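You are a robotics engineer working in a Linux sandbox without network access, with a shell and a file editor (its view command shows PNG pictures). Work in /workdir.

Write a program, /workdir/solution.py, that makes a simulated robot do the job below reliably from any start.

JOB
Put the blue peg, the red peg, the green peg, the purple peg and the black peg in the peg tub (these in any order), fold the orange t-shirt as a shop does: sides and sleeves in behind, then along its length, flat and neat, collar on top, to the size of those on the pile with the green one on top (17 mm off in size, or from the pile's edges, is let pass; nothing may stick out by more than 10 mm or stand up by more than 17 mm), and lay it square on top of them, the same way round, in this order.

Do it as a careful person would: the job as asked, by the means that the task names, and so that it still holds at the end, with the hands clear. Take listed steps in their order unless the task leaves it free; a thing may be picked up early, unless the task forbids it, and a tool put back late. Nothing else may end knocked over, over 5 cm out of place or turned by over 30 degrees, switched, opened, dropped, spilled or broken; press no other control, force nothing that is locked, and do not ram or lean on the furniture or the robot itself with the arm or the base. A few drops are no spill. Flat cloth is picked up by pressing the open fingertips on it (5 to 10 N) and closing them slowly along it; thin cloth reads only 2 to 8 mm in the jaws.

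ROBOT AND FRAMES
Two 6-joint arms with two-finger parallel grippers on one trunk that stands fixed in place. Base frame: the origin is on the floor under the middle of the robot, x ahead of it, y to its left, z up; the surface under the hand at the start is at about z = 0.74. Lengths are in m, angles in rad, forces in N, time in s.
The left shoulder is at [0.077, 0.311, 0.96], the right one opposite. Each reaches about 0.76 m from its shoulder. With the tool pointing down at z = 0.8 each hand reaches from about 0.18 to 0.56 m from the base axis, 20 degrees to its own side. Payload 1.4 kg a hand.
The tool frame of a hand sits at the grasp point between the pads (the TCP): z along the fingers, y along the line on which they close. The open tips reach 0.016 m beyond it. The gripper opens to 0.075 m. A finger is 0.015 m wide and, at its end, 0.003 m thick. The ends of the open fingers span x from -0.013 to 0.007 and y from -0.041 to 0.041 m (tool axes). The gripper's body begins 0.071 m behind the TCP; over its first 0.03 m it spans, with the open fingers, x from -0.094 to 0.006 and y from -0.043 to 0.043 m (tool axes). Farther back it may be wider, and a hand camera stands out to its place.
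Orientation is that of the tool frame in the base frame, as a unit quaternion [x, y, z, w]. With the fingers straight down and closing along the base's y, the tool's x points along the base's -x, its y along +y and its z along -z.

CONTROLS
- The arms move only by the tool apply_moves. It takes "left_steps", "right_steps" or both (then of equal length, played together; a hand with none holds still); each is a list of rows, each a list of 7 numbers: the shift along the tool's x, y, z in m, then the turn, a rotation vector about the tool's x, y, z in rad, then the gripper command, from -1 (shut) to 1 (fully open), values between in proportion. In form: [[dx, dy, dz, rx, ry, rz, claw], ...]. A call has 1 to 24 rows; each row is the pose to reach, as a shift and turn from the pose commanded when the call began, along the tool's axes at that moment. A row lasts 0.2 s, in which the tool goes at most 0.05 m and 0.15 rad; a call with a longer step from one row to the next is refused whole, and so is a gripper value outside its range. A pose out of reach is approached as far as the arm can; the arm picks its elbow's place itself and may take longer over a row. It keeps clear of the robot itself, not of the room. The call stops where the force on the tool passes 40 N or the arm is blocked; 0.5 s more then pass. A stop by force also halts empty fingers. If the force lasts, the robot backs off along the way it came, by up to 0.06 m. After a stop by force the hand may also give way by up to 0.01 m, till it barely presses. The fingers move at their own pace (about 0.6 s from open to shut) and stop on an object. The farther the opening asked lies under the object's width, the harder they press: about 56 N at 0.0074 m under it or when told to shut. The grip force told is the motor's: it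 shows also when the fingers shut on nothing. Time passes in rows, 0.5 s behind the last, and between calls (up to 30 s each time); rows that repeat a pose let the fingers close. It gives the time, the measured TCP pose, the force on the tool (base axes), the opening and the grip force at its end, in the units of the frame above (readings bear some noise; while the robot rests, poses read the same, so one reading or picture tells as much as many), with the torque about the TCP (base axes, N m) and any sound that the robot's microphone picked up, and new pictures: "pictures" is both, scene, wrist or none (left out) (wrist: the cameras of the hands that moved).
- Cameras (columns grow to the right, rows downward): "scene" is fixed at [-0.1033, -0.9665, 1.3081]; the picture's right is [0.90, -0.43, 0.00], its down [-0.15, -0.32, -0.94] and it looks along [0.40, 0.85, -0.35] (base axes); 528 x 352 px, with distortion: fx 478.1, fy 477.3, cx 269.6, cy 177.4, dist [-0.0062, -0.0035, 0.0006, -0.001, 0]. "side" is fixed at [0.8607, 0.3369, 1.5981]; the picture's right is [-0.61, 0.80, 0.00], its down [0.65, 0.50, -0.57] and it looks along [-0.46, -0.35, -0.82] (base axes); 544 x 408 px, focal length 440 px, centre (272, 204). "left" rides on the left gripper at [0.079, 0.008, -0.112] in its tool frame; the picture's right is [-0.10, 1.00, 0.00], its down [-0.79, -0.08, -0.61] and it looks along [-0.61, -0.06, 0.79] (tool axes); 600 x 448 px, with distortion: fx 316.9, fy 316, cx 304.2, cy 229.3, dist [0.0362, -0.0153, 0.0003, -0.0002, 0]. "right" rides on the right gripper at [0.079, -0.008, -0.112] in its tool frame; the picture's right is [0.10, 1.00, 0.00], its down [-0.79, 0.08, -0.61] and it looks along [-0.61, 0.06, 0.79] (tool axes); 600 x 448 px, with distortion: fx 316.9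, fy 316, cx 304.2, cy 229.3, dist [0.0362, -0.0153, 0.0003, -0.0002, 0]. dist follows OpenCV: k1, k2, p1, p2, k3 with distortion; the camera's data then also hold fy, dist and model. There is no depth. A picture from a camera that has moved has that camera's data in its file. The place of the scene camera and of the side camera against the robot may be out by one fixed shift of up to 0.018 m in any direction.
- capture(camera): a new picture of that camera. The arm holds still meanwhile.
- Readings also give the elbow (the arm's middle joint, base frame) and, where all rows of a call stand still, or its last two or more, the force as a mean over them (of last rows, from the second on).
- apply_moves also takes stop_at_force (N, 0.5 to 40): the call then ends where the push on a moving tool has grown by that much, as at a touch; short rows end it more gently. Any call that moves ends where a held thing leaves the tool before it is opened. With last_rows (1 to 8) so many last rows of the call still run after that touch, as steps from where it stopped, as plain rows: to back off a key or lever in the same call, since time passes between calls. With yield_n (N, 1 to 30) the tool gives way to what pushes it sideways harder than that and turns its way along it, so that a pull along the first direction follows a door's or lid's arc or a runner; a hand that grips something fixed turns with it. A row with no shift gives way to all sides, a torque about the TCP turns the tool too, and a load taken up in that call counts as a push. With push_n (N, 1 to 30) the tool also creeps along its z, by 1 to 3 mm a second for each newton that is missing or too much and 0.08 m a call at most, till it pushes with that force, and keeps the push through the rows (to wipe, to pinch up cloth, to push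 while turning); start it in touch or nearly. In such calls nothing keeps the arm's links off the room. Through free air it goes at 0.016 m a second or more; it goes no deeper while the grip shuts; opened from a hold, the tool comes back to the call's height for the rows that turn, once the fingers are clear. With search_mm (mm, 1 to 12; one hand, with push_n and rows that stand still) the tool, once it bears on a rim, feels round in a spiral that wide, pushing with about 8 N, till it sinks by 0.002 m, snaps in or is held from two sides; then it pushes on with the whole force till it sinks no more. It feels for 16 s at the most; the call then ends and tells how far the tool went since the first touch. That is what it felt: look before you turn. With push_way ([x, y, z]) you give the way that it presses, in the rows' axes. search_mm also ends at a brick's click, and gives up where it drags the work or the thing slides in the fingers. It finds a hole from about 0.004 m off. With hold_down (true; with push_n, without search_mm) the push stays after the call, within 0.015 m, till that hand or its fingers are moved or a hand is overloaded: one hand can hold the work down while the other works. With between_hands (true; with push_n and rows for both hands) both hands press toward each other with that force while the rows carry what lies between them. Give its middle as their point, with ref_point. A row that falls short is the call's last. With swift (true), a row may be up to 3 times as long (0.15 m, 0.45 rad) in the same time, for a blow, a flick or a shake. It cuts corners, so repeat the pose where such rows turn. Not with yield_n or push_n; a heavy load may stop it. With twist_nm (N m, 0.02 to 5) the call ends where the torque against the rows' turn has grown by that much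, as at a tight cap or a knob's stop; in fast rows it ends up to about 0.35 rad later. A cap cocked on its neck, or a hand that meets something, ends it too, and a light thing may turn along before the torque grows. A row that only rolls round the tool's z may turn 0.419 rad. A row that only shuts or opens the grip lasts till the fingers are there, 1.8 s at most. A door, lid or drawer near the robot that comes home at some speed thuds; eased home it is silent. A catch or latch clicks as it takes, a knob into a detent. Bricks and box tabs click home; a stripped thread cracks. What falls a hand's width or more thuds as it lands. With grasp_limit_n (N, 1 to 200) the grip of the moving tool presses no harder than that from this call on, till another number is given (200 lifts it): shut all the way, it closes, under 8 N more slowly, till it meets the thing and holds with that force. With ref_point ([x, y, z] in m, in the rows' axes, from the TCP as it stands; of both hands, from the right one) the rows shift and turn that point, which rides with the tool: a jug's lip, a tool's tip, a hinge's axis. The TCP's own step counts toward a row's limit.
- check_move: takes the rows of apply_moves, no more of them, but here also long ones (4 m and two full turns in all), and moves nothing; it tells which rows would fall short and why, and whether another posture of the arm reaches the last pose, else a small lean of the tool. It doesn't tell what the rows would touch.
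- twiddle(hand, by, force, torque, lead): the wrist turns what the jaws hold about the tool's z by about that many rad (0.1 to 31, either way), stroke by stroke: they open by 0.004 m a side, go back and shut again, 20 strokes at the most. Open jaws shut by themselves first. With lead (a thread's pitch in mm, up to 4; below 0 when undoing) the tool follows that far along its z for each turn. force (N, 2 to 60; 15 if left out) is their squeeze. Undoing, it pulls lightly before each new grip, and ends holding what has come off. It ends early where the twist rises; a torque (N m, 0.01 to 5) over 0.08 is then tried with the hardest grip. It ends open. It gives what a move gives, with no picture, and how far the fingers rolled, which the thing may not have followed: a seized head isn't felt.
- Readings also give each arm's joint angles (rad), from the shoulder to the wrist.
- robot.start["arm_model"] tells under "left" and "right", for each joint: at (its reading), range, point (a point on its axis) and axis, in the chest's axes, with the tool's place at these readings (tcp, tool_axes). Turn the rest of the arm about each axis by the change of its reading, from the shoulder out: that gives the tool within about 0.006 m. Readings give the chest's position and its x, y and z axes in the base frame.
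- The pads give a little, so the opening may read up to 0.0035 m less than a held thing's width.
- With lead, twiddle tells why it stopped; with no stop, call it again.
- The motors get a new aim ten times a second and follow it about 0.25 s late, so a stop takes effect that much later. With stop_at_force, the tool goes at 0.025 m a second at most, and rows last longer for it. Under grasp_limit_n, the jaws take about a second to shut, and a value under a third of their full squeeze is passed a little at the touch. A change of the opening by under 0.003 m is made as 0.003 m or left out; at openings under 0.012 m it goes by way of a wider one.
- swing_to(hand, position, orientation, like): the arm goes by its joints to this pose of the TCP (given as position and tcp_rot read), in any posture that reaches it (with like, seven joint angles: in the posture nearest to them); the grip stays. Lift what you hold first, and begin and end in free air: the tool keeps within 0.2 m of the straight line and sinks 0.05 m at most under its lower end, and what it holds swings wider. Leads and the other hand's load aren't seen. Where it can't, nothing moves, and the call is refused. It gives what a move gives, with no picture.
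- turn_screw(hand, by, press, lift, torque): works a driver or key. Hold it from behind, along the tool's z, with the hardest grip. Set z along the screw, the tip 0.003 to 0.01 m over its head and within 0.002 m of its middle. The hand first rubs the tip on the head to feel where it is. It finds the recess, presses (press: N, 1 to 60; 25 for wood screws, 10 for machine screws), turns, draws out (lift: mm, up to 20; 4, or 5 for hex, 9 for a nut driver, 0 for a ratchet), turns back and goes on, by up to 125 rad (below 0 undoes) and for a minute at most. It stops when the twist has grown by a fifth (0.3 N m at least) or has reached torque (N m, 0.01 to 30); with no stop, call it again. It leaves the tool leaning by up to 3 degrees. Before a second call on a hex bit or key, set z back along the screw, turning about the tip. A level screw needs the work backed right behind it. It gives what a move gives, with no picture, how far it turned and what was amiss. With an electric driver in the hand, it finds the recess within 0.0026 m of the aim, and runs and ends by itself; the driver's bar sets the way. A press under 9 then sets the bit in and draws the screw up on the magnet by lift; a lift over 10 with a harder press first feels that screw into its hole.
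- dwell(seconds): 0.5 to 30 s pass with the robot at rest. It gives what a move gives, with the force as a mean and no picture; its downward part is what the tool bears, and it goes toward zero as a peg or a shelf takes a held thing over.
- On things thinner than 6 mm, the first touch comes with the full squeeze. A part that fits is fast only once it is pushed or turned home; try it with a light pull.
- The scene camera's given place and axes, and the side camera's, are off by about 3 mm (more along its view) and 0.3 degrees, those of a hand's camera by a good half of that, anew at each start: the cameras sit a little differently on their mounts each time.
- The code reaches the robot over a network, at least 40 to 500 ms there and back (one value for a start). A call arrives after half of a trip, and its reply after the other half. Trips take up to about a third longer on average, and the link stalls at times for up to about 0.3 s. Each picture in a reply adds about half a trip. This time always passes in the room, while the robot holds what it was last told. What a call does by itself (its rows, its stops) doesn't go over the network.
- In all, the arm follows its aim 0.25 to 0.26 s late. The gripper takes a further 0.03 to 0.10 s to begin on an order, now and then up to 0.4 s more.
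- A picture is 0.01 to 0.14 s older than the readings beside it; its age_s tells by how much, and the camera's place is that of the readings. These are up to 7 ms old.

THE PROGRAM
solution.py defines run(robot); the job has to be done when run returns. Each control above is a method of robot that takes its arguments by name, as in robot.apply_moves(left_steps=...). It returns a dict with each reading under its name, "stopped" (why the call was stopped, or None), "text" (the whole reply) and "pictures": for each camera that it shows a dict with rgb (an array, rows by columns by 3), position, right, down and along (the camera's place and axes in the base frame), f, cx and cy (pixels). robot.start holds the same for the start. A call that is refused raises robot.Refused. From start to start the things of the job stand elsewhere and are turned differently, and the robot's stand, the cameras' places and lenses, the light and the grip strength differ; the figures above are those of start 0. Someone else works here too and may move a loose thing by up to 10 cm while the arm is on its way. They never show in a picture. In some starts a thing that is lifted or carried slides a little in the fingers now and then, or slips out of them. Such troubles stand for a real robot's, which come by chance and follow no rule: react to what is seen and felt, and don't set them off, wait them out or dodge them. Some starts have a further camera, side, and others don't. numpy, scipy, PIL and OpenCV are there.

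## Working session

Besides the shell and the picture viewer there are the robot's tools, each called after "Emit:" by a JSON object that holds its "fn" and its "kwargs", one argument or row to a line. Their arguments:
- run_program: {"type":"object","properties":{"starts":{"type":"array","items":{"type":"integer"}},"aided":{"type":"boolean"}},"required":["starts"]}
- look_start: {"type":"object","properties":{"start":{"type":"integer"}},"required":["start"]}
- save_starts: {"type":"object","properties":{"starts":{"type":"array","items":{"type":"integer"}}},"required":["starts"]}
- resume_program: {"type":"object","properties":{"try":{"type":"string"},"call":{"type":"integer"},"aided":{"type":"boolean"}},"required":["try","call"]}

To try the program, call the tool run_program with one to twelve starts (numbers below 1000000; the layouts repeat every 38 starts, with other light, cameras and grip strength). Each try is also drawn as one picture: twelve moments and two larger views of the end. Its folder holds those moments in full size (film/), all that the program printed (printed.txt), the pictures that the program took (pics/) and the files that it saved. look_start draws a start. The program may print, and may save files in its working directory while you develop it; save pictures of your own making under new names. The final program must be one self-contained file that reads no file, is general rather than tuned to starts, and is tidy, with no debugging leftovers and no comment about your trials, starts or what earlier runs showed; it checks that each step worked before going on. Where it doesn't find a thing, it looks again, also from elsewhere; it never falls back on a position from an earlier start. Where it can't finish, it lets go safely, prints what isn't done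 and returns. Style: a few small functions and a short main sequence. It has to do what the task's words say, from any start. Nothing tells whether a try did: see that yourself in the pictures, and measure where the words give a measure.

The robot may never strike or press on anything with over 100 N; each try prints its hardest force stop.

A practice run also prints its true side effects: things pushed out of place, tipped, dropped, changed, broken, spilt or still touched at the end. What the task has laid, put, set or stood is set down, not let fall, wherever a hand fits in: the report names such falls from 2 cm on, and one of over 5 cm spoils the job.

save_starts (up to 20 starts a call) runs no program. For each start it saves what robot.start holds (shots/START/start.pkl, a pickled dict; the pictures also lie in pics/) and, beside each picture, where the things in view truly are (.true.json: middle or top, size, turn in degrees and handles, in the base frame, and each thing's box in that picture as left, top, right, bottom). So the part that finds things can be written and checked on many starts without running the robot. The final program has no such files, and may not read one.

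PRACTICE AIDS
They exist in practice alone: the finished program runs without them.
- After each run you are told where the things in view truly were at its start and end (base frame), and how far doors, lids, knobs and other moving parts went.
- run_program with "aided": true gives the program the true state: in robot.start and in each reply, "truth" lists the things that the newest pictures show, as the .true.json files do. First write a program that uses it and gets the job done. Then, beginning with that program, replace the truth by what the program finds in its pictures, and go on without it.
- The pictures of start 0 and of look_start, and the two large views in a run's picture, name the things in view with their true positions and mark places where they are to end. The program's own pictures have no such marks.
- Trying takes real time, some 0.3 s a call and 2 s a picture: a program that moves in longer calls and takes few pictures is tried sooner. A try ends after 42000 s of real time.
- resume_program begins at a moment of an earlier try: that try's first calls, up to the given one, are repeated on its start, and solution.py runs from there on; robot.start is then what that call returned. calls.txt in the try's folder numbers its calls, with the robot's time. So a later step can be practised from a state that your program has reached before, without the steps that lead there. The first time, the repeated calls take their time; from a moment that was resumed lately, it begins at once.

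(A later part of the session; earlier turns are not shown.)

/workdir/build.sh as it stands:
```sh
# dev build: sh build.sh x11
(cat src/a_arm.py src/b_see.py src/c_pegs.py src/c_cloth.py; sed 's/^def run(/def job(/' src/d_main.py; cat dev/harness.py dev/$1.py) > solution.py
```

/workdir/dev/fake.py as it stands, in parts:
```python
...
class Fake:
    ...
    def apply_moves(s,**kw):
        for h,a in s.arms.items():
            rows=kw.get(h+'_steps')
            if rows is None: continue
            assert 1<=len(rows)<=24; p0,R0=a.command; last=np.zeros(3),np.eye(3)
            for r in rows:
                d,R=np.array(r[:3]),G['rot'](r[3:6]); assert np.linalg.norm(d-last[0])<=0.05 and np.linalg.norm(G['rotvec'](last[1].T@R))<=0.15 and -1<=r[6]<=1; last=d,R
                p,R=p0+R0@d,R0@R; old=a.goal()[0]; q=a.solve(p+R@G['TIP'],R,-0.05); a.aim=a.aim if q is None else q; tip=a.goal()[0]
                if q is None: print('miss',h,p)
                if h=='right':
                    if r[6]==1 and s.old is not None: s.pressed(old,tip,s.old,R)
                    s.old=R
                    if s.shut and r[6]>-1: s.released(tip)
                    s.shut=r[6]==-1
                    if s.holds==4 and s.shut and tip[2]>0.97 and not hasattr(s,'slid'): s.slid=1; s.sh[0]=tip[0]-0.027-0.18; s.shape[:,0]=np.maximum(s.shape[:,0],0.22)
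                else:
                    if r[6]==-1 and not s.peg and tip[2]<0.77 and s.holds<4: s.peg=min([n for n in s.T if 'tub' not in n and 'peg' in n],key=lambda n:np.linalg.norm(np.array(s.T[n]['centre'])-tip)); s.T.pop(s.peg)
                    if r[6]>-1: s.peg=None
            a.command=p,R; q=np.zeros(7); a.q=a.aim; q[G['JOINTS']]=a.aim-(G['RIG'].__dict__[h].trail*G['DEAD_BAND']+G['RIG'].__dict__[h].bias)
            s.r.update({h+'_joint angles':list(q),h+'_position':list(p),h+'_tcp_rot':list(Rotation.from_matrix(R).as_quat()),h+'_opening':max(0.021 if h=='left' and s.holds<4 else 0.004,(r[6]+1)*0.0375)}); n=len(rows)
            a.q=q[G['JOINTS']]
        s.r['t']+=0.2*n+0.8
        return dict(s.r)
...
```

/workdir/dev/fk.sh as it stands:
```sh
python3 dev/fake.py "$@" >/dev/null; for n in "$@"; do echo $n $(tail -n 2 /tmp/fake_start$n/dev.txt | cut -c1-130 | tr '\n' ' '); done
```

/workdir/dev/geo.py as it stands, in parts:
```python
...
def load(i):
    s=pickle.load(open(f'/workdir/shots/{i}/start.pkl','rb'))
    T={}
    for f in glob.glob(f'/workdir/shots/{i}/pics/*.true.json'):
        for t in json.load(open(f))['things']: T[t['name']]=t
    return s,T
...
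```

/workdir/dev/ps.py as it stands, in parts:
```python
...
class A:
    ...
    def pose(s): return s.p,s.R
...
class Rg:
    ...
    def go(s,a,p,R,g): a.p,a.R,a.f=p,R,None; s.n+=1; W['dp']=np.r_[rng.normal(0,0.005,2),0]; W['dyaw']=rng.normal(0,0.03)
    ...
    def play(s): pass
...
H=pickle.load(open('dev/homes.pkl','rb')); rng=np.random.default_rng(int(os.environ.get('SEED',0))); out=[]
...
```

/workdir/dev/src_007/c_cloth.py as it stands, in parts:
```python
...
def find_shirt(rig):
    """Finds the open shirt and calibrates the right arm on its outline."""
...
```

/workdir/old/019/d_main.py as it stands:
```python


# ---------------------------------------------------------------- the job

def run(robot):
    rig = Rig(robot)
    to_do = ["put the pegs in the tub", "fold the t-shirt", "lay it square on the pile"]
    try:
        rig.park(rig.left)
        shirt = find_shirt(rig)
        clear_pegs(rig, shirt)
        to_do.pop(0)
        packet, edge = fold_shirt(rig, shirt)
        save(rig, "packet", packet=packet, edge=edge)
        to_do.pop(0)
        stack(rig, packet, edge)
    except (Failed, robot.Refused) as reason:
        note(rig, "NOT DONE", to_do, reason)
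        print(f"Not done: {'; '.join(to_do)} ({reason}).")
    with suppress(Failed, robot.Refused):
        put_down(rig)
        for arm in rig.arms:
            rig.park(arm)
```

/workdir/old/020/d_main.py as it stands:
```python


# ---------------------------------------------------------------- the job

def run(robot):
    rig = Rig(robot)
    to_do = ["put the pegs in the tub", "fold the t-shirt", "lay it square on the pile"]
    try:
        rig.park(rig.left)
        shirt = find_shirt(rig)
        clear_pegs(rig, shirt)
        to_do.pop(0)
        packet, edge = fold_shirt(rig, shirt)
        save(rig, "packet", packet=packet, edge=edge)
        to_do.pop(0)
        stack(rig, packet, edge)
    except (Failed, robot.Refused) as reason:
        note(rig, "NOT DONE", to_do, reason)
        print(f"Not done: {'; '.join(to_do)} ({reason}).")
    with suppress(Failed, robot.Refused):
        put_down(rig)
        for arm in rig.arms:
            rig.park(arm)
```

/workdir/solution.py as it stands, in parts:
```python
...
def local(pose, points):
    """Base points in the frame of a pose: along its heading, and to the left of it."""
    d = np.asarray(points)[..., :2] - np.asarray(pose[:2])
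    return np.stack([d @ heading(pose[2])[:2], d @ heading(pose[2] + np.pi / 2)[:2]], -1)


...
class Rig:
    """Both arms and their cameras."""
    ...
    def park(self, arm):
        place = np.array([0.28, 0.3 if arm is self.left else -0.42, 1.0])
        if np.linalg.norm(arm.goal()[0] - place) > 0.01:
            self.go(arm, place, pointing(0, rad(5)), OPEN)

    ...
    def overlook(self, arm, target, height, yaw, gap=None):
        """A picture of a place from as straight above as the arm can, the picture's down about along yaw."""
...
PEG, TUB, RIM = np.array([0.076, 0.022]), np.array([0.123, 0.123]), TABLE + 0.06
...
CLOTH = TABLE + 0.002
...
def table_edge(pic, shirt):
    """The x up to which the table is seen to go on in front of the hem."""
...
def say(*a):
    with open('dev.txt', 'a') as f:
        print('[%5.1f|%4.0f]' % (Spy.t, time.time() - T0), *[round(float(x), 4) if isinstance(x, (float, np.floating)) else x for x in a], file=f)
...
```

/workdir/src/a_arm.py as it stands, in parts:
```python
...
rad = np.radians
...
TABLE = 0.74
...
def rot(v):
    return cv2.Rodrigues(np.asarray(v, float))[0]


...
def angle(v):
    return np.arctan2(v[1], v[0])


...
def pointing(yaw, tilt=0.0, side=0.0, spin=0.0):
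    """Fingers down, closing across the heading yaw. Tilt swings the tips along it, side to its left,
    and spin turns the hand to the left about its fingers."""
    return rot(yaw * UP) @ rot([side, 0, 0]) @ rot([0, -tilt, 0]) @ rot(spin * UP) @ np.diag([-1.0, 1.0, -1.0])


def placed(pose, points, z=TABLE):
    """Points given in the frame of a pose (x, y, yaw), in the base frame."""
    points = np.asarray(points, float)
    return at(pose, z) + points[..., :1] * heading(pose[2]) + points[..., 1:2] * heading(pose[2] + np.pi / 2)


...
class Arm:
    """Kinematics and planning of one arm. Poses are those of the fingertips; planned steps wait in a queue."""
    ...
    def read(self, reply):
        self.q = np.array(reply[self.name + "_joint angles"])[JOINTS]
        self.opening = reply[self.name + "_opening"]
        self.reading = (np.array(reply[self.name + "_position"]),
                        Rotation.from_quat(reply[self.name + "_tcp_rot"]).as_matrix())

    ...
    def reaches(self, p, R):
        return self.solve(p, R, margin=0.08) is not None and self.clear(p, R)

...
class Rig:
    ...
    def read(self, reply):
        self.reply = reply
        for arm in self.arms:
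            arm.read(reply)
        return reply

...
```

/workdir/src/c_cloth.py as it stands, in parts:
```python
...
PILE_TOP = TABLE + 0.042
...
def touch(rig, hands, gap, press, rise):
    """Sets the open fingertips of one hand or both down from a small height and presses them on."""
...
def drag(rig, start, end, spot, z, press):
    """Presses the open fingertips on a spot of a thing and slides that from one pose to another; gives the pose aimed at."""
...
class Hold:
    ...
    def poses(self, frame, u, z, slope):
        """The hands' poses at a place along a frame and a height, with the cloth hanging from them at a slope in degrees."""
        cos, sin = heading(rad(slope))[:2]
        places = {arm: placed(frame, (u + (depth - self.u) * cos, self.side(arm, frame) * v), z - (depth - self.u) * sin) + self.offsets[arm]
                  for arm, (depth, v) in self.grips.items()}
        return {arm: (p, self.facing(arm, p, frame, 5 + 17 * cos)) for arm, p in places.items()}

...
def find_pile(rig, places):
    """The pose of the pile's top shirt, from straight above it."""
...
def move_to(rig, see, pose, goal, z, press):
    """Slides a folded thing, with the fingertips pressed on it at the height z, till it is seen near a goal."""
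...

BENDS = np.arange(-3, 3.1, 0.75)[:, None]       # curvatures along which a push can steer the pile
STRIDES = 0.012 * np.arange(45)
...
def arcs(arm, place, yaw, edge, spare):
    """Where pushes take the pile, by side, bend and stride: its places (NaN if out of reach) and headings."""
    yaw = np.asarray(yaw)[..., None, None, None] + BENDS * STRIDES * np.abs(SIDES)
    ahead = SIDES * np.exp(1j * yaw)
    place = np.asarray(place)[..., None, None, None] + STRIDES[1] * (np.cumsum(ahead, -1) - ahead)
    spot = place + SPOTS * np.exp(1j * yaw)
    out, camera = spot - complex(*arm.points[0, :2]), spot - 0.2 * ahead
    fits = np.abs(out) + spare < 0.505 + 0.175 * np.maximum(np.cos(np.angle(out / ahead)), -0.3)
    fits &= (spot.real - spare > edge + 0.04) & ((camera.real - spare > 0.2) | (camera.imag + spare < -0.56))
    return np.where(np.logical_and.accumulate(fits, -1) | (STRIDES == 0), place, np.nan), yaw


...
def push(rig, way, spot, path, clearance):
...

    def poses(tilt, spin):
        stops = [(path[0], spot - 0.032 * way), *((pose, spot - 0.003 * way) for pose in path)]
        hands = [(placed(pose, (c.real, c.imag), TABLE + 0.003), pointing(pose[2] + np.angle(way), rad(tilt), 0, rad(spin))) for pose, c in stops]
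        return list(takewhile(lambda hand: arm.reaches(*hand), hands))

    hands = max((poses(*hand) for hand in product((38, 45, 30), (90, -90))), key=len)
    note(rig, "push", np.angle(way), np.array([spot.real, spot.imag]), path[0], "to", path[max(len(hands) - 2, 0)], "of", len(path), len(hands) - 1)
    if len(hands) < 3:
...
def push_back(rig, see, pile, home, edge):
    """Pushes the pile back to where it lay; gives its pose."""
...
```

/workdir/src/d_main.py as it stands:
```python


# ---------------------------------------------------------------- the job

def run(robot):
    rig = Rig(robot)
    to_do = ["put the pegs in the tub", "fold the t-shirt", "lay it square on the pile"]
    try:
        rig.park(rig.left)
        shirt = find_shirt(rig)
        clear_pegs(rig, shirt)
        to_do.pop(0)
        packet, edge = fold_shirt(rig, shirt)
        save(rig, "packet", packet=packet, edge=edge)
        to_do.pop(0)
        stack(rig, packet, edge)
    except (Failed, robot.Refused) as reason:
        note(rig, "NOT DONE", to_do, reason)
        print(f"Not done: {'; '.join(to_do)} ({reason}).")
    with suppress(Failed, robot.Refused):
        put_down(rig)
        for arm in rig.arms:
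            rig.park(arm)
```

```bash
cd /workdir; cat dev/ps.py; python3 -c "
import pickle;H=pickle.load(open('dev/homes.pkl','rb'));print(len(H),sorted(H));print(H[1])"; cat dev/ld.py
```

```text
"""2-D quasi-static check of the steering."""
exec(open('/workdir/dev/v.py').read())
import time
src=open('/workdir/src/c_cloth.py').read(); exec(src)
if len(sys.argv)>1 and sys.argv[1]!='-': exec(open(sys.argv[1]).read())

def note(*a,**k):
    if V: print(*[np.round(x,3) if not isinstance(x,str) else x for x in a[1:]])
V=0
r=Run('017_start93'); arm0=r.arms['right']
class A:
    def __init__(s): s.points=arm0.points; s.reaches=arm0.reaches; s.p=None
    def line(s,p,R=None,pace=0):
        R=s.R if R is None else R
        for t in np.linspace(0,1,int(np.linalg.norm(p-s.p)/0.0004)+2)[1:]:
            c=s.p+t*(p-s.p); y=s.R[:,1]+t*(R[:,1]-s.R[:,1]); y=rot([0,0,W['dyaw']])@y
            f=np.array([c+0.038*y,c-0.038*y])+W['dp']
            if s.f is not None and c[2]<0.77: world(s.f,f)
            s.f=f
        s.p,s.R=p,R; return s
    def stay(s): return s
    def pose(s): return s.p,s.R
def world(f0,f1):
    x=W['x']; c2=W['c']**2; half=PACKET/2
    for it in range(3):
        for a,b in zip(f0,f1):
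            l=local(x,b); d=half-np.abs(l)
            if d.min()<=0: continue
            k=d.argmin(); n=np.zeros(2); n[k]=-np.sign(l[k]); t=np.array([-n[1],n[0]])
            J=np.array([[1,0,-l[1]],[0,1,l[0]]]); Am=np.diag([1,1,1/c2]); M=J@Am@J.T
            slip=(l-local(W['x0'],a))@t; F=np.linalg.solve(M,d[k]*n+slip*t)
            if F@n<=0 or abs(F@t)>W['mu']*(F@n):
                F=n+W['mu']*np.sign(F@t)*t; F*=d[k]/(n@M@F)
            v=Am@J.T@F; x=np.r_[placed(x,v[:2])[:2],x[2]+v[2]]
    W['x']=W['x0']=x
class Rg:
    def __init__(s): s.right=A(); s.obstacles={}; s.n=0
    def go(s,a,p,R,g): a.p,a.R,a.f=p,R,None; s.n+=1; W['dp']=np.r_[rng.normal(0,0.005,2),0]; W['dyaw']=rng.normal(0,0.03)
    def settle(s,*a,**k): pass
    def play(s): pass
arm0.obstacles={"trunk": ((0, 0, 0), (0.33, 1.02), 0.85), "shoulders": ((0, 0, 0), (0.24, 0.9), 1.05)}
H=pickle.load(open('dev/homes.pkl','rb')); rng=np.random.default_rng(int(os.environ.get('SEED',0))); out=[]
for k in sorted(H):
  for rep in range(int(os.environ.get('REP',3))):
    home=np.r_[H[k]['centre'][:2],rad(H[k]['yaw']+90)]; edge=min(rng.uniform(0.2,0.3),home[0]-0.16)
    way=0.0
    x=np.array([max(edge+0.105,0.385),-0.23,way])+rng.normal(0,[0.006,0.006,0.13]); W=dict(x=x,x0=x,c=rng.uniform(0.08,0.15),mu=rng.uniform(0.05,0.5)); rig=Rg()
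    V=os.environ.get('V')==str(k)
    see=lambda g:W['x']+rng.normal(0,[0.005,0.007,0.05])
    t=time.time(); push_back(rig,see,x+rng.normal(0,[0.003,0.003,0.02]),home,edge); e=W['x']-home
    out.append((np.linalg.norm(e[:2])*1e3,abs(np.degrees(e[2])),rig.n))
    if out[-1][0]>32 or out[-1][1]>20 or V: print(k,home.round(2),'from',x.round(2),'edge %.2f c %.2f mu %.2f'%(edge,W['c'],W['mu']),'err',(e*[1e3,1e3,57.3]).round(),'pushes',rig.n,round(time.time()-t,1))
out=np.array(out); print('mean',out.mean(0).round(1),'max',out.max(0).round(1))
24 [0, 1, 6, 9, 10, 11, 12, 13, 15, 16, 17, 21, 22, 23, 24, 25, 26, 27, 28, 30, 33, 34, 35, 36]
{'name': 'folded green t-shirt', 'centre': [0.418, -0.587, 0.771], 'size': [0.189, 0.229, 0.021], 'yaw': -118.0, 'tilt': 0, 'foot_top_z': [0.761, 0.782]}
"""Loads a try's pictures as Picture objects. exec after the solution's code."""
import pickle, glob, json, os, sys
sys.path.insert(0,'/workdir/dev'); from mont import mont
np.set_printoptions(precision=4,suppress=True,linewidth=190)
def load_run(d):
    if not d.startswith('/'): d=glob.glob('/workdir/runs/'+d)[-1]
    st, log = pickle.load(open(d + '/log.pkl', 'rb'))
    arms = {h: Arm(st, h, {}) for h in ('left', 'right')}
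    files = sorted(f for f in glob.glob(d + '/pics/*.png') if not os.path.basename(f).startswith('000'))
    pics = []
    for i, (name, kw, r) in enumerate(log):
        if 'left_joint angles' in r:
            for a in arms.values(): a.read(r)
        if name == 'capture':
            f = files.pop(0); assert kw['camera'] in f, (f, kw)
            if kw['camera'] not in arms: continue
            data = json.load(open(f[:-4] + '.json')); data['rgb'] = cv2.imread(f)[..., ::-1].copy()
            p = Picture(data, arms[kw['camera']]); p.call = i + 1; p.truth = r.get('truth'); p.file = f; p.rgb=data['rgb']
            pics.append(p)
    return st, arms, pics, log
def shirt_of(truth):
    c = np.array([t for t in truth if 'orange' in t['name']][0]['own_corners'])[:, :2]
    v = (c[1] - c[0]) + (c[2] - c[3]); return np.r_[(c[0] + c[1]) / 2, angle(v) - np.pi / 2]
def load_005(s):
    d = f'/workdir/runs/005_start{s}'; st = pickle.load(open(d + '/start.pkl', 'rb')); L = pickle.load(open(d + '/log.pkl', 'rb'))
    arms = {h: Arm(st, h, {}) for h in ('left', 'right')}; pics = []
    for tag, cmd, r in L:
        for a in arms.values(): a.read(r)
        for h, p in r.get('pictures', {}).items():
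            if h in arms: pics.append(Picture(p, arms[h])); pics[-1].truth = r.get('truth'); pics[-1].rgb=p['rgb']
    return st, arms, pics
```

```bash
cd /workdir; python3 - <<'EOF'
import pickle,glob,re,json
H=pickle.load(open('dev/homes.pkl','rb'))
for d in sorted(glob.glob('runs/0*_start*')):
    k=int(d.split('start')[1])%38
    if k in H: continue
    try: st,log=pickle.load(open(d+'/log.pkl','rb'))[:2]
    except Exception: continue
    for e in log:
        r=e[-1]
        t=[t for t in (r.get('truth') or []) if 'green t-shirt' in t['name']]
        if t: H[k]=t[0]; break
pickle.dump(H,open('dev/homes.pkl','wb')); print(len(H)); print({k:(H[k]['centre'][:2],H[k]['yaw']+90) for k in sorted(H)})
EOF
python3 - <<'EOF'
def sub(f,a,b):
    s=open(f).read(); assert s.count(a)==1,(f,a,s.count(a)); open(f,'w').write(s.replace(a,b))
C='/workdir/src/c_cloth.py'
sub(C,"""    out, camera = spot - complex(*arm.points[0, :2]), spot - 0.2 * ahead
    fits = np.abs(out) + spare < 0.505 + 0.175 * np.maximum(np.cos(np.angle(out / ahead)), -0.3)
    fits &= (spot.real - spare > edge + 0.04) & ((camera.real - spare > 0.2) | (camera.imag + spare < -0.56))
""","""    fits = np.abs(spot - 0.18 * ahead - complex(*arm.points[0, :2])) + spare < 0.485
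    fits &= (spot.real - spare > edge + 0.04) & (((spot - 0.07 * ahead).real - spare > 0.27) | (spot.imag + spare < -0.62))
""")
P='/workdir/dev/ps.py'
sub(P,"""y=s.R[:,1]+t*(R[:,1]-s.R[:,1]); y=rot([0,0,W['dyaw']])@y
            f=np.array([c+0.038*y,c-0.038*y])+W['dp']""","""y=s.R[:,0]+t*(R[:,0]-s.R[:,0]); y=rot([0,0,W['dyaw']])@y
            f=np.array([c+0.009*y,c-0.009*y])+W['dp']""")
sub(P,"def play(s): pass","def play(s): return True\ndef touch(rig,hands,*a):\n    rig.go(rig.right,*hands[rig.right],0)")
sub(P,"mu=rng.uniform(0.05,0.5)","mu=rng.uniform(0.2,1.0)")
sub(P,"rng.normal(0,0.005,2)","rng.normal(0,0.007,2)")
EOF
time REP=2 python3 dev/ps.py
```

```text
1 [ 0.42 -0.59 -0.49] from [ 0.38 -0.23 -0.29] edge 0.26 c 0.08 mu 0.78 err [-37. 361.  11.] pushes 0 0.1
11 [ 0.56 -0.78 -0.28] from [ 0.38 -0.22 -0.22] edge 0.26 c 0.12 mu 0.52 err [-185.  561.    3.] pushes 0 0.1
12 [ 0.3  -0.55 -0.09] from [ 0.39 -0.23 -0.19] edge 0.14 c 0.12 mu 0.53 err [ 86. 321.  -6.] pushes 0 0.1
26 [ 0.48 -0.74 -0.17] from [ 0.4  -0.23 -0.24] edge 0.29 c 0.11 mu 0.30 err [-72. 511.  -4.] pushes 0 0.1
34 [ 0.51 -0.5  -0.07] from [ 0.38 -0.23  0.08] edge 0.21 c 0.12 mu 0.74 err [ 4. 22. 20.] pushes 3 0.5
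35 [ 0.52 -0.59 -0.03] from [ 0.39 -0.23  0.1 ] edge 0.24 c 0.09 mu 0.89 err [47. -5. 11.] pushes 3 0.6
mean [50.8  6.8  4. ] max [591.   20.3   7. ]Traceback (most recent call last):
  File "<stdin>", line 10, in <module>
AttributeError: 'str' object has no attribute 'get'

real	0m32.699s
user	0m29.877s
sys	0m2.026s
```

```bash
cd /workdir; python3 - <<'EOF'
import pickle,glob,re,json
H=pickle.load(open('dev/homes.pkl','rb'))
for d in sorted(glob.glob('runs/0*_start*'))[::-1]:
    k=int(d.split('start')[1])%38
    if k in H: continue
    try: st,log=pickle.load(open(d+'/log.pkl','rb'))[:2]
    except Exception: continue
    for e in log:
        r=e[-1]
        if not isinstance(r,dict): continue
        t=[t for t in (r.get('truth') or []) if 'green t-shirt' in t['name']]
        if t: H[k]=t[0]; break
pickle.dump(H,open('dev/homes.pkl','wb')); print(len(H)); print({k:(*H[k]['centre'][:2],H[k]['yaw']+90) for k in sorted(H)})
EOF
cat > dev/w1.py <<'EOF'
exec(open('/workdir/src/a_arm.py').read()+open('/workdir/src/b_see.py').read())
import pickle
st=pickle.load(open('/workdir/shots/0/start.pkl','rb'))
obst={"trunk": ((0, 0, 0), (0.33, 1.02), 0.85), "shoulders": ((0, 0, 0), (0.24, 0.9), 1.05)}
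arm=Arm(st,'right',obst)
for yaw in (-120,-90,-60,-30,0,30):
    print('yaw',yaw, ' y: -0.10 ... -0.85')
    for x in np.arange(0.68,0.19,-0.04):
        row=''
        for y in np.arange(-0.1,-0.86,-0.025):
            p=np.array([x,y,TABLE+0.003]); c='.'
            for turn in (0,15,-15,30,-30):
                if any(arm.reaches(p,pointing(rad(yaw+turn),rad(t),0,rad(s))) for s in (90,-90) for t in (30,38,45)): c=str(abs(turn)//15); break
            out=complex(x,y)-complex(*arm.points[0,:2]); ahead=np.exp(1j*rad(yaw)); spot=complex(x,y)
            fit=abs(out)<0.525+0.155*max(np.cos(np.angle(out/ahead)),-0.3) and ((spot-0.06*ahead).real>0.265 or y<-0.63)
            row+=c+('!' if fit and c=='.' else ' ' if fit or c=='.' else "'")
        print('%.2f'%x,row)
EOF
python3 dev/w1.py
```

```text
37
{0: (0.549, -0.685, -13.0), 1: (0.418, -0.587, -28.0), 2: (0.428, -0.499, 3.0), 3: (0.483, -0.525, 31.0), 4: (0.498, -0.642, 25.0), 5: (0.42, -0.549, -9.0), 6: (0.497, -0.689, -20.0), 7: (0.483, -0.571, 21.0), 8: (0.441, -0.627, -29.0), 9: (0.562, -0.777, 3.0), 10: (0.455, -0.611, 23.0), 11: (0.564, -0.784, -16.0), 12: (0.305, -0.552, -5.0), 13: (0.435, -0.696, 9.0), 14: (0.479, -0.58, 27.0), 15: (0.36, -0.58, 2.0), 16: (0.395, -0.669, 28.0), 17: (0.498, -0.701, -14.0), 18: (0.424, -0.708, -18.0), 19: (0.573, -0.738, 13.0), 20: (0.524, -0.63, 13.0), 21: (0.414, -0.571, -10.0), 22: (0.388, -0.676, 16.0), 23: (0.493, -0.741, -23.0), 24: (0.596, -0.636, -3.0), 25: (0.534, -0.609, 33.0), 26: (0.475, -0.744, -10.0), 27: (0.406, -0.569, 2.0), 28: (0.378, -0.775, -25.0), 29: (0.436, -0.58, -16.0), 30: (0.593, -0.703, 1.0), 31: (0.497, -0.74, 3.0), 32: (0.466, -0.563, -4.0), 33: (0.422, -0.757, -14.0), 34: (0.507, -0.5, -4.0), 35: (0.521, -0.592, -2.0), 36: (0.485, -0.619, -4.0)}
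yaw -120  y: -0.10 ... -0.85
0.68 . . . . . . . . . . . . . . . . . . . . . . . . . . . . . . . 
0.64 . . . . . . . . . . . . . . . . . . . . . . . . . . . . . . . 
0.60 . . . . . . . . . . . . . . . . . . . . . . . . . . . . . . . 
0.56 . . . . . . . . . . . . . . . . . . . . . . . . . . . . . . . 
0.52 . . . .!.!.!.!.!2 2 2 2 2 2 2 2 2 2 2'2'2'2'2'. . . . . . . . 
0.48 .!.!.!.!2 2 1 1 1 1 0 0 0 0 0 1 1 1 1 1 1 2 2 2'2'2'. . . . . 
0.44 .!2 2 1 1 0 0 0 0 0 0 0 0 0 0 0 0 0 0 0 0 1 1 1 1 2 2'2'2'. . 
0.40 0 0 0 0 0 0 0 0 0 0 0 0 0 0 0 0 0 0 0 0 0 0 0 0 1 1 1 1 2'2'. 
0.36 0 0 0 0 0 0 0 0 0 0 0 0 0 0 0 0 0 0 0 0 0 0 0 0 0 0 0 1 1 1'2'
0.32 0 0 0 0 0 0 0 0 0 0 0 0 0 0 0 0 0 0 0 0 0 0 0 0 0 0 0 0 0 1 1 
0.28 0 0 0 0 0 0 0 0 0 0 0 0 0 0 0 0 0 0 0 0 0 0 0 0 0 0 0 0 0 0 1 
0.24 0 0 0 0 0 0 0 0 0 0 0 0 0 0 0 0 0 0 0 0 0 0 0 0 0 0 0 0 0 0 0 
0.20 1'1'1'1'1'1'1'1'1'1'1'1'1'1'1'1'1'1'1'1'1'1'0 0 0 0 0 0 0 0 0 
yaw -90  y: -0.10 ... -0.85
0.68 . . . . . . . . . . . . . . . . . . . . . . . . . . . . . . . 
0.64 . . . . . . . . . . . . 2'2'2'2'2'2'2'. . . . 2'2'. . . . . . 
0.60 . . . . . . . 2'2'2'2'2 2 2 2 2 2 2'2'2'2'2'2'2'2'2'2'. . . . 
0.56 . . . . 2'2'2 2 1 1 1 1 1 1 1 1 1 1 1 1 1 1 1 1'2'2'2'2'2'. . 
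0.52 . . 2'2 1 1 1 1 0 0 0 0 0 0 0 0 0 0 0 0 0 0 0 1 1 1 1'2'1'1'. 
0.48 2 2 1 1 0 0 0 0 0 0 0 0 0 0 0 0 0 0 0 0 0 0 0 0 0 0 1 1 1'1'1'
0.44 1 0 0 0 0 0 0 0 0 0 0 0 0 0 0 0 0 0 0 0 0 0 0 0 0 0 0 0 0 1 1'
0.40 0 0 0 0 0 0 0 0 0 0 0 0 0 0 0 0 0 0 0 0 0 0 0 0 0 0 0 0 0 0 1 
0.36 0 0 0 0 0 0 0 0 0 0 0 0 0 0 0 0 0 0 0 0 0 0 0 0 0 0 0 0 0 0 0 
0.32 0 0 0 0 0 0 0 0 0 0 0 0 0 0 0 0 0 0 0 0 0 0 0 0 0 0 0 0 0 0 0 
0.28 0 0 0 0 0 0 0 0 0 0 0 0 0 0 0 0 0 0 0 0 0 0 0 0 0 0 0 0 0 0 0 
0.24 2'2'2'2'2'2'2'2'2'2'2'2'2'2'2'2'2'2'2'2'1'0'0 0 0 0 0 0 0 0 0 
0.20 . . . . . . . . . . . . . . . . . . . . . 0'0 0 0 0 0 0 0 0 0 
yaw -60  y: -0.10 ... -0.85
0.68 . . . . . 2'2'2'2'2'2'1'1'1'1'1'1'1'1'1'1'1'. . . . . . . . . 
0.64 . . 2'2'2'2'1 1 1 1 1 1 0 0 0 0 0 0 0 1 1 1'1'0'0'. . . . . . 
0.60 2'2'2 1 1 1 1 0 0 0 0 0 0 0 0 0 0 0 0 0 0 0 0 0 0'0'0'. . . . 
0.56 2 1 1 1 0 0 0 0 0 0 0 0 0 0 0 0 0 0 0 0 0 0 0 0 0 0 0'0'0'. . 
0.52 1 1 0 0 0 0 0 0 0 0 0 0 0 0 0 0 0 0 0 0 0 0 0 0 0 0 0 0 0'0'. 
0.48 0 0 0 0 0 0 0 0 0 0 0 0 0 0 0 0 0 0 0 0 0 0 0 0 0 0 0 0 0 0 0'
0.44 0 0 0 0 0 0 0 0 0 0 0 0 0 0 0 0 0 0 0 0 0 0 0 0 0 0 0 0 0 0 0 
0.40 0 0 0 0 0 0 0 0 0 0 0 0 0 0 0 0 0 0 0 0 0 0 0 0 0 0 0 0 0 0 0 
0.36 0 0 0 0 0 0 0 0 0 0 0 0 0 0 0 0 0 0 0 0 0 0 0 0 0 0 0 0 0 0 0 
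0.32 0 0 0 0 0 0 0 0 0 0 0 0 0 0 0 0 0 0 0 0 0 0 0 0 0 0 0 0 0 0 0 
0.28 2'2'2'2'2'2'2'2'2'2'2'2'2'2'2'2'2'1'0'0'0'0'0 0 0 0 0 0 0 0 0 
0.24 . . . . . . . . . . . . . . . . . . . 0'0'0'0 0 0 0 0 0 0 0 0 
0.20 . . . . . . . . . . . . . . . . . . . . 1'0'0 0 0 0 0 0 0 0 0 
yaw -30  y: -0.10 ... -0.85
0.68 2'1'1'1 1 0 0 0 0 0 0 0 0 0 0 0 0 0 0 0 0'0'. . . . . . . . . 
0.64 1 1 0 0 0 0 0 0 0 0 0 0 0 0 0 0 0 0 0 0 0 0 0 0'0'. . . . . . 
0.60 0 0 0 0 0 0 0 0 0 0 0 0 0 0 0 0 0 0 0 0 0 0 0 0 0 0'0'. . . . 
0.56 0 0 0 0 0 0 0 0 0 0 0 0 0 0 0 0 0 0 0 0 0 0 0 0 0 0 0 0'0'. . 
0.52 0 0 0 0 0 0 0 0 0 0 0 0 0 0 0 0 0 0 0 0 0 0 0 0 0 0 0 0 0'0'. 
0.48 0 0 0 0 0 0 0 0 0 0 0 0 0 0 0 0 0 0 0 0 0 0 0 0 0 0 0 0 0 0'0'
0.44 0 0 0 0 0 0 0 0 0 0 0 0 0 0 0 0 0 0 0 0 0 0 0 0 0 0 0 0 0 0 0'
0.40 0 0 0 0 0 0 0 0 0 0 0 0 0 0 0 0 0 0 0 0 0 0 0 0 0 0 0 0 0 0 0 
0.36 0 0 0 0 0 0 0 0 0 0 0 0 0 0 0 0 0 0 0 0 0 0 0 0 0 0 0 0 0 0 0 
0.32 0 0 0 0 0 0 0 0 0 0 0 0 0 0 0 0 0 0 0 0 0 0 0 0 0 0 0 0 0 0 0 
0.28 1'1'1'1'1'1'. . . . . . . . . 1'0'0'0'0'0'0'0 0 0 0 0 0 0 0 0 
0.24 . . . . . . . . . . . . . . . . . . . 1'0'0'0 0 0 0 0 0 0 0 0 
0.20 . . . . . . . . . . . . . . . . . . . . 1'1'0 0 0 0 0 0 0 0 0 
yaw 0  y: -0.10 ... -0.85
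0.68 0 0 0 0 0 0 0 0 0 0 0 0 0 0 0 0 0 0 0 0'0'0'. . . . . . . . . 
0.64 0 0 0 0 0 0 0 0 0 0 0 0 0 0 0 0 0 0 0 0 0 1'1'1'1'. . . . . . 
0.60 0 0 0 0 0 0 0 0 0 0 0 0 0 0 0 0 0 0 0 0 0 0 1 1'1'1'1'. . . . 
0.56 0 0 0 0 0 0 0 0 0 0 0 0 0 0 0 0 0 0 0 0 0 0 0 0 1 1'1'1'2'. . 
0.52 0 0 0 0 0 0 0 0 0 0 0 0 0 0 0 0 0 0 0 0 0 0 0 0 0 1 1'2'2'2'. 
0.48 0 0 0 0 0 0 0 0 0 0 0 0 0 0 0 0 0 0 0 0 0 0 0 0 0 0 1 1'2'2'2'
0.44 0 0 0 0 0 0 0 0 0 0 0 0 0 0 0 0 0 0 0 0 0 0 0 0 0 0 0 1 1'2'2'
0.40 0 0 0 0 0 0 0 0 0 0 0 0 0 0 0 0 0 0 0 0 0 0 0 0 0 0 0 1 1 2'2'
0.36 0 0 0 0 0 0 0 0 0 0 0 0 0 0 0 0 0 0 0 0 0 0 0 0 0 0 0 0 1 1'2'
0.32 0'0'0'0'0'0'1'1'2'1'1'0'0'0'0'0'0'0'0'0'0'0'0 0 0 0 0 0 1 1 2'
0.28 1'1'1'1'1'1'. . . . . 1'1'1'1'1'1'0'0'0'0'0'0 0 0 0 0 0 1 1 2'
0.24 . . . . . . . . . . . . . . . . . . . 1'1'0'0 0 0 0 0 0 1 1 2'
0.20 . . . . . . . . . . . . . . . . . . . 2'1'0'0 0 0 0 0 0 1 1 2'
yaw 30  y: -0.10 ... -0.85
0.68 0 0 0 0 0 0 0 0 0 0 0 0 1 1 1'1'2'2'2'2'2'2'. . . . . . . . . 
0.64 0 0 0 0 0 0 0 0 0 0 0 0 0 0 0 1 1 1'2'2'2'. . . . . . . . . . 
0.60 0 0 0 0 0 0 0 0 0 0 0 0 0 0 0 0 0 1 1 1 2'2'. . . . . . . . . 
0.56 0 0 0 0 0 0 0 0 0 0 0 0 0 0 0 0 0 0 0 1 1 1'2'2'. . . . . . . 
0.52 0 0 0 0 0 0 0 0 0 0 0 0 0 0 0 0 0 0 0 0 1 1 1 2'2'. . . . . . 
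0.48 0 0 0 0 0 0 0 0 0 0 0 0 0 0 0 0 0 0 0 0 0 1 1 1 2'2'. . . . . 
0.44 0 0 0 0 0 0 0 0 0 0 0 0 0 0 0 0 0 0 0 0 0 0 1 1 2 2'2'. . . . 
0.40 0 0 0 0 0 0 0 0 0 0 0 0 0 0 0 0 0 0 0 0 0 0 0 1 1 2 2'. . . . 
0.36 0 0 0 0 0 0 0 0 0 0 0 0 0 0 0 0 0 0 0 0 0 0 0 0 1 2 2'2'. . . 
0.32 0 0 0 0 0 0 0 0 0 0 0 0 0 0 0 0 0 0 0 0 0 0 0 0 1 1 2 2'. . . 
0.28 . . . . . . . . . . . 1'1'1'1'1'1'1'1'0'0'0'0 0 0 1 2 2'. . . 
0.24 . . . . . . . . . . . . . . . . . 2'1'0'0'0'0 0 0 1 2 2'. . . 
0.20 . . . . . . . . . . . . . . . . . 2'1'0'0'0'0 0 0 1 1 2'. . . 
```

```bash
cd /workdir; python3 - <<'EOF'
def sub(f,a,b):
    s=open(f).read(); assert s.count(a)==1,(f,a,s.count(a)); open(f,'w').write(s.replace(a,b))
C='/workdir/src/c_cloth.py'
sub(C,"""    fits = np.abs(spot - 0.18 * ahead - complex(*arm.points[0, :2])) + spare < 0.485
    fits &= (spot.real - spare > edge + 0.04) & (((spot - 0.07 * ahead).real - spare > 0.27) | (spot.imag + spare < -0.62))
""","""    out = spot - complex(*arm.points[0, :2])
    fits = np.abs(out) + spare < 0.515 + 0.155 * np.maximum(np.cos(np.angle(out / ahead)), -0.3)
    fits &= (spot.real - spare > edge + 0.04) & (((spot - 0.06 * ahead).real - spare > 0.265) | (spot.imag + spare < -0.62))
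""")
sub(C,"""    def poses(tilt, spin):
        stops = [(path[0], spot - 0.032 * way), *((pose, spot - 0.003 * way) for pose in path)]
        hands = [(placed(pose, (c.real, c.imag), TABLE + 0.003), pointing(pose[2] + np.angle(way), rad(tilt), 0, rad(spin))) for pose, c in stops]
        return list(takewhile(lambda hand: arm.reaches(*hand), hands))

    hands = max((poses(*hand) for hand in product((38, 45, 30), (90, -90))), key=len)
""","""    def poses(turn, tilt, spin):
        middle = spot + 0.009j * way * np.sign(turn)
        stops = [(path[0], middle - 0.032 * way), *((pose, middle - 0.003 * way) for pose in path)]
        hands = [(placed(pose, (c.real, c.imag), TABLE + 0.003), pointing(pose[2] + np.angle(way) + turn, tilt, 0, spin)) for pose, c in stops]
        return list(takewhile(lambda hand: arm.reaches(*hand), hands))

    hands = max((poses(*rad(hand)) for hand in product((0, 15, -15, 30, -30), (38, 45, 30), (90, -90))), key=len)
""")
EOF
time REP=2 python3 dev/ps.py;  SEED=1 REP=2 python3 dev/ps.py
```

```text
1 [ 0.42 -0.59 -0.49] from [ 0.38 -0.23 -0.29] edge 0.26 c 0.08 mu 0.78 err [-47.  12.  20.] pushes 3 0.7
11 [ 0.56 -0.78 -0.28] from [ 0.38 -0.23 -0.01] edge 0.27 c 0.10 mu 0.66 err [ 1.  2. 24.] pushes 5 1.2
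15 [ 0.36 -0.58  0.03] from [ 0.4  -0.23  0.02] edge 0.20 c 0.14 mu 0.62 err [34. -3. -4.] pushes 3 0.8
34 [ 0.51 -0.5  -0.07] from [ 0.38 -0.23  0.03] edge 0.21 c 0.13 mu 0.43 err [ 0. -6. 21.] pushes 4 0.7
36 [ 0.48 -0.62 -0.07] from [ 0.38 -0.23 -0.3 ] edge 0.25 c 0.14 mu 0.38 err [ 6. -4. 21.] pushes 4 0.8
mean [12.5  5.4  4.2] max [48.8 24.4  6. ]
1 [ 0.42 -0.59 -0.49] from [ 0.38 -0.23  0.03] edge 0.26 c 0.09 mu 0.87 err [-38.   8.   9.] pushes 3 0.7
8 [ 0.44 -0.63 -0.51] from [ 0.38 -0.22 -0.17] edge 0.27 c 0.14 mu 0.31 err [ 5.  8. 28.] pushes 3 0.7
9 [ 0.56 -0.78  0.05] from [ 0.38 -0.23  0.04] edge 0.27 c 0.15 mu 0.51 err [-9.  1. 22.] pushes 5 1.2
23 [ 0.49 -0.74 -0.4 ] from [ 0.39 -0.23  0.17] edge 0.28 c 0.10 mu 0.98 err [44. -6. 23.] pushes 5 1.1
32 [ 0.47 -0.56 -0.07] from [ 0.4  -0.24  0.1 ] edge 0.30 c 0.14 mu 0.93 err [51.  7. 17.] pushes 3 0.7
36 [ 0.48 -0.62 -0.07] from [ 0.39 -0.22 -0.41] edge 0.29 c 0.10 mu 0.29 err [-82. -27.  19.] pushes 4 0.9
mean [15.3  5.8  4.1] max [86.4 27.9  7. ]
real	1m6.626s
user	1m2.231s
sys	0m3.883s
```

```bash
cd /workdir; sed -i 's/^src=open(.\/workdir\/src\/c_cloth.py.).read(); exec(src)/src=open("\/workdir\/src\/c_cloth.py").read()\nfor kv in os.environ.get("SUB","").split(";;"):\n    if kv: a,b=kv.split("=>"); assert a in src,a; src=src.replace(a,b)\nexec(src)/' dev/ps.py; sed -i "s/if out\[-1\]\[0\]>32 or out\[-1\]\[1\]>20 or V/if out[-1][0]>40 or out[-1][1]>24 or V/; s/'max',out.max(0).round(1))/'p95',np.percentile(out,95,axis=0).round(1),'max',out.max(0).round(1))/" dev/ps.py
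(SUB="last + 1, 13=>last + 1, 9" REP=4 python3 dev/ps.py > /tmp/a1.txt &
SUB="last + 1, 13=>last + 1, 7;;range(12)=>range(16)" REP=4 python3 dev/ps.py > /tmp/a2.txt; wait); cat /tmp/a1.txt /tmp/a2.txt
```

```text
34 [ 0.51 -0.5  -0.07] from [ 0.39 -0.23 -0.17] edge 0.29 c 0.14 mu 0.45 err [  6. -21.  28.] pushes 6 1.0
mean [11.7  4.5  5.6] p95 [24.9 15.5  7.7] max [32.  28.2  9. ]
29 [ 0.44 -0.58 -0.28] from [ 0.39 -0.23 -0.15] edge 0.22 c 0.11 mu 0.36 err [-48.  11.   5.] pushes 6 0.9
34 [ 0.51 -0.5  -0.07] from [ 0.39 -0.24 -0.2 ] edge 0.29 c 0.15 mu 0.36 err [-133.  -22.   12.] pushes 6 0.8
mean [14.3  4.4  7. ] p95 [27.6 13.8  9. ] max [134.5  19.9  12. ]
```

```bash
cd /workdir; (SUB="last + 1, 13=>last + 1, 9;;np.arange(-3, 3.1, 0.75)=>np.array([-5.5,-3.5,-2,-1,0,1,2,3.5,5.5])" REP=4 python3 dev/ps.py > /tmp/a1.txt &
SEED=5 SUB="last + 1, 13=>last + 1, 9;;np.arange(-3, 3.1, 0.75)=>np.array([-5.5,-3.5,-2,-1,0,1,2,3.5,5.5])" REP=4 python3 dev/ps.py > /tmp/a2.txt; wait); cat /tmp/a1.txt /tmp/a2.txt
```

```text
1 [ 0.42 -0.59 -0.49] from [ 0.38 -0.23 -0.17] edge 0.21 c 0.13 mu 0.27 err [-20.  -2.  26.] pushes 5 0.7
mean [13.1  4.3  5.6] p95 [27.1 13.4  8. ] max [34.7 26.2  9. ]
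3 [ 0.48 -0.52  0.54] from [ 0.39 -0.24 -0.43] edge 0.29 c 0.14 mu 0.23 err [-154.   26.  -40.] pushes 3 0.4
mean [13.5  4.4  5.6] p95 [23.8 11.7  8. ] max [156.6  40.    9. ]
```

```bash
cd /workdir; python3 - <<'EOF'
def sub(f,a,b):
    s=open(f).read(); assert s.count(a)==1,(f,a,s.count(a)); open(f,'w').write(s.replace(a,b))
C='/workdir/src/c_cloth.py'
s=open(C).read()
if 'last + 1, 13' in s:
    sub(C,"last + 1, 13","last + 1, 9")
    sub(C,"np.arange(-3, 3.1, 0.75)[:, None]       #","np.c_[[-5.5, -3.5, -2, -1, 0, 1, 2, 3.5, 5.5]]      #")
EOF
cat > dev/x12.py <<'EOF'

def experiment(robot):
    say(time.ctime())
    rig = Rig(robot)
    rig.park(rig.left)
    shirt = find_shirt(rig)
    rig.obstacles["tub"] = (0.5, 0.6, 0), TUB, RIM
    home = pile = find_pile(rig, placed(shirt, [(0.17, -0.42), (0.17, -0.55), (0.0, -0.45), (0.33, -0.45)]))
    edge = table_edge(rig.overlook(rig.right, shirt, 0.35, rad(-80)), shirt)
    say('edge', edge, 'shirt', shirt)
    if shirt[1] < 0.13:
        drag(rig, shirt, np.r_[shirt[0] - 0.02, 0.15, shirt[2]], (0.14, 0.02), CLOTH, 3.0)
    def see(guess):
        p = find_pile(rig, [guess, home])
        for t in robot.truth or []:
            if 'folded' in t['name']: say('T', t['name'], t['centre'], t['yaw'], t.get('tilt'))
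        return p
    near = np.array([max(edge + 0.105, 0.385), -0.25, 0.05])
    pile = move_to(rig, see, pile, near, PILE_TOP - 0.003, 6.5)
    end = push_back(rig, see, pile, home, edge)
    say('END', local(home, end), np.degrees(end[2] - home[2]))
    rig.park(rig.right)
    say('FINISHED')
EOF
sh build.sh x11; grep -n "BENDS =" solution.py; sed -i 's/if r\[6\]==1 and s.old is not None/if (r[6]==1 or s.holds>5) and s.old is not None/' dev/fake.py; sh dev/fk.sh 1 34 11 19; grep -E "push |home" /tmp/fake_start34/dev.txt | cut -c1-150
```

```text
1223:BENDS = np.c_[[-5.5, -3.5, -2, -1, 0, 1, 2, 3.5, 5.5]]      # curvatures along which a push can steer the pile
1 [569.8| 13] #295 home [0.0052 0.0195] 11.0055 [574.6| 13] FINISHED
34 [547.2| 26] #291 home [0.0006 0.0043] 4.9607 [552.0| 26] FINISHED
11 [637.2| 40] #334 home [-0.0102 -0.0301] 2.1402 [642.0| 41] FINISHED
19 [600.2| 54] #317 home [ 0.0169 -0.0026] -1.6821 [603.8| 54] FINISHED
[475.6|  24] #248 home [ 0.0965 -0.2714] 5.3702
[475.6|  24] #248 push -1.5708 [-0.0455  0.0945] [ 0.4043 -0.2307  0.0243] to [ 0.4206 -0.3249  0.3603] of 9 9
[496.0|  25] #260 home [ 0.0258 -0.1776] 24.3066
[496.0|  25] #260 push 0.0 [-0.1145 -0.0715] [ 0.4215 -0.3421  0.3548] to [ 0.4437 -0.333   0.4868] of 3 3
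[508.2|  25] #269 home [-0.0305 -0.173 ] 30.7827
[508.2|  25] #269 push -1.5708 [0.026  0.0945] [ 0.4566 -0.3316  0.4678] to [ 0.4925 -0.4205  0.2758] of 9 9
[526.4|  25] #280 home [-0.0084 -0.0655] 21.9687
[526.4|  25] #280 push -1.5708 [0.0715 0.0945] [ 0.4952 -0.4348  0.314 ] to [ 0.506  -0.4936 -0.016 ] of 6 6
[547.2|  26] #291 home [0.0006 0.0043] 4.9607
```

```bash
cd /workdir; sh build.sh x12; python3 -c "import ast;ast.parse(open('solution.py').read())"
```

```text
(no output)
```

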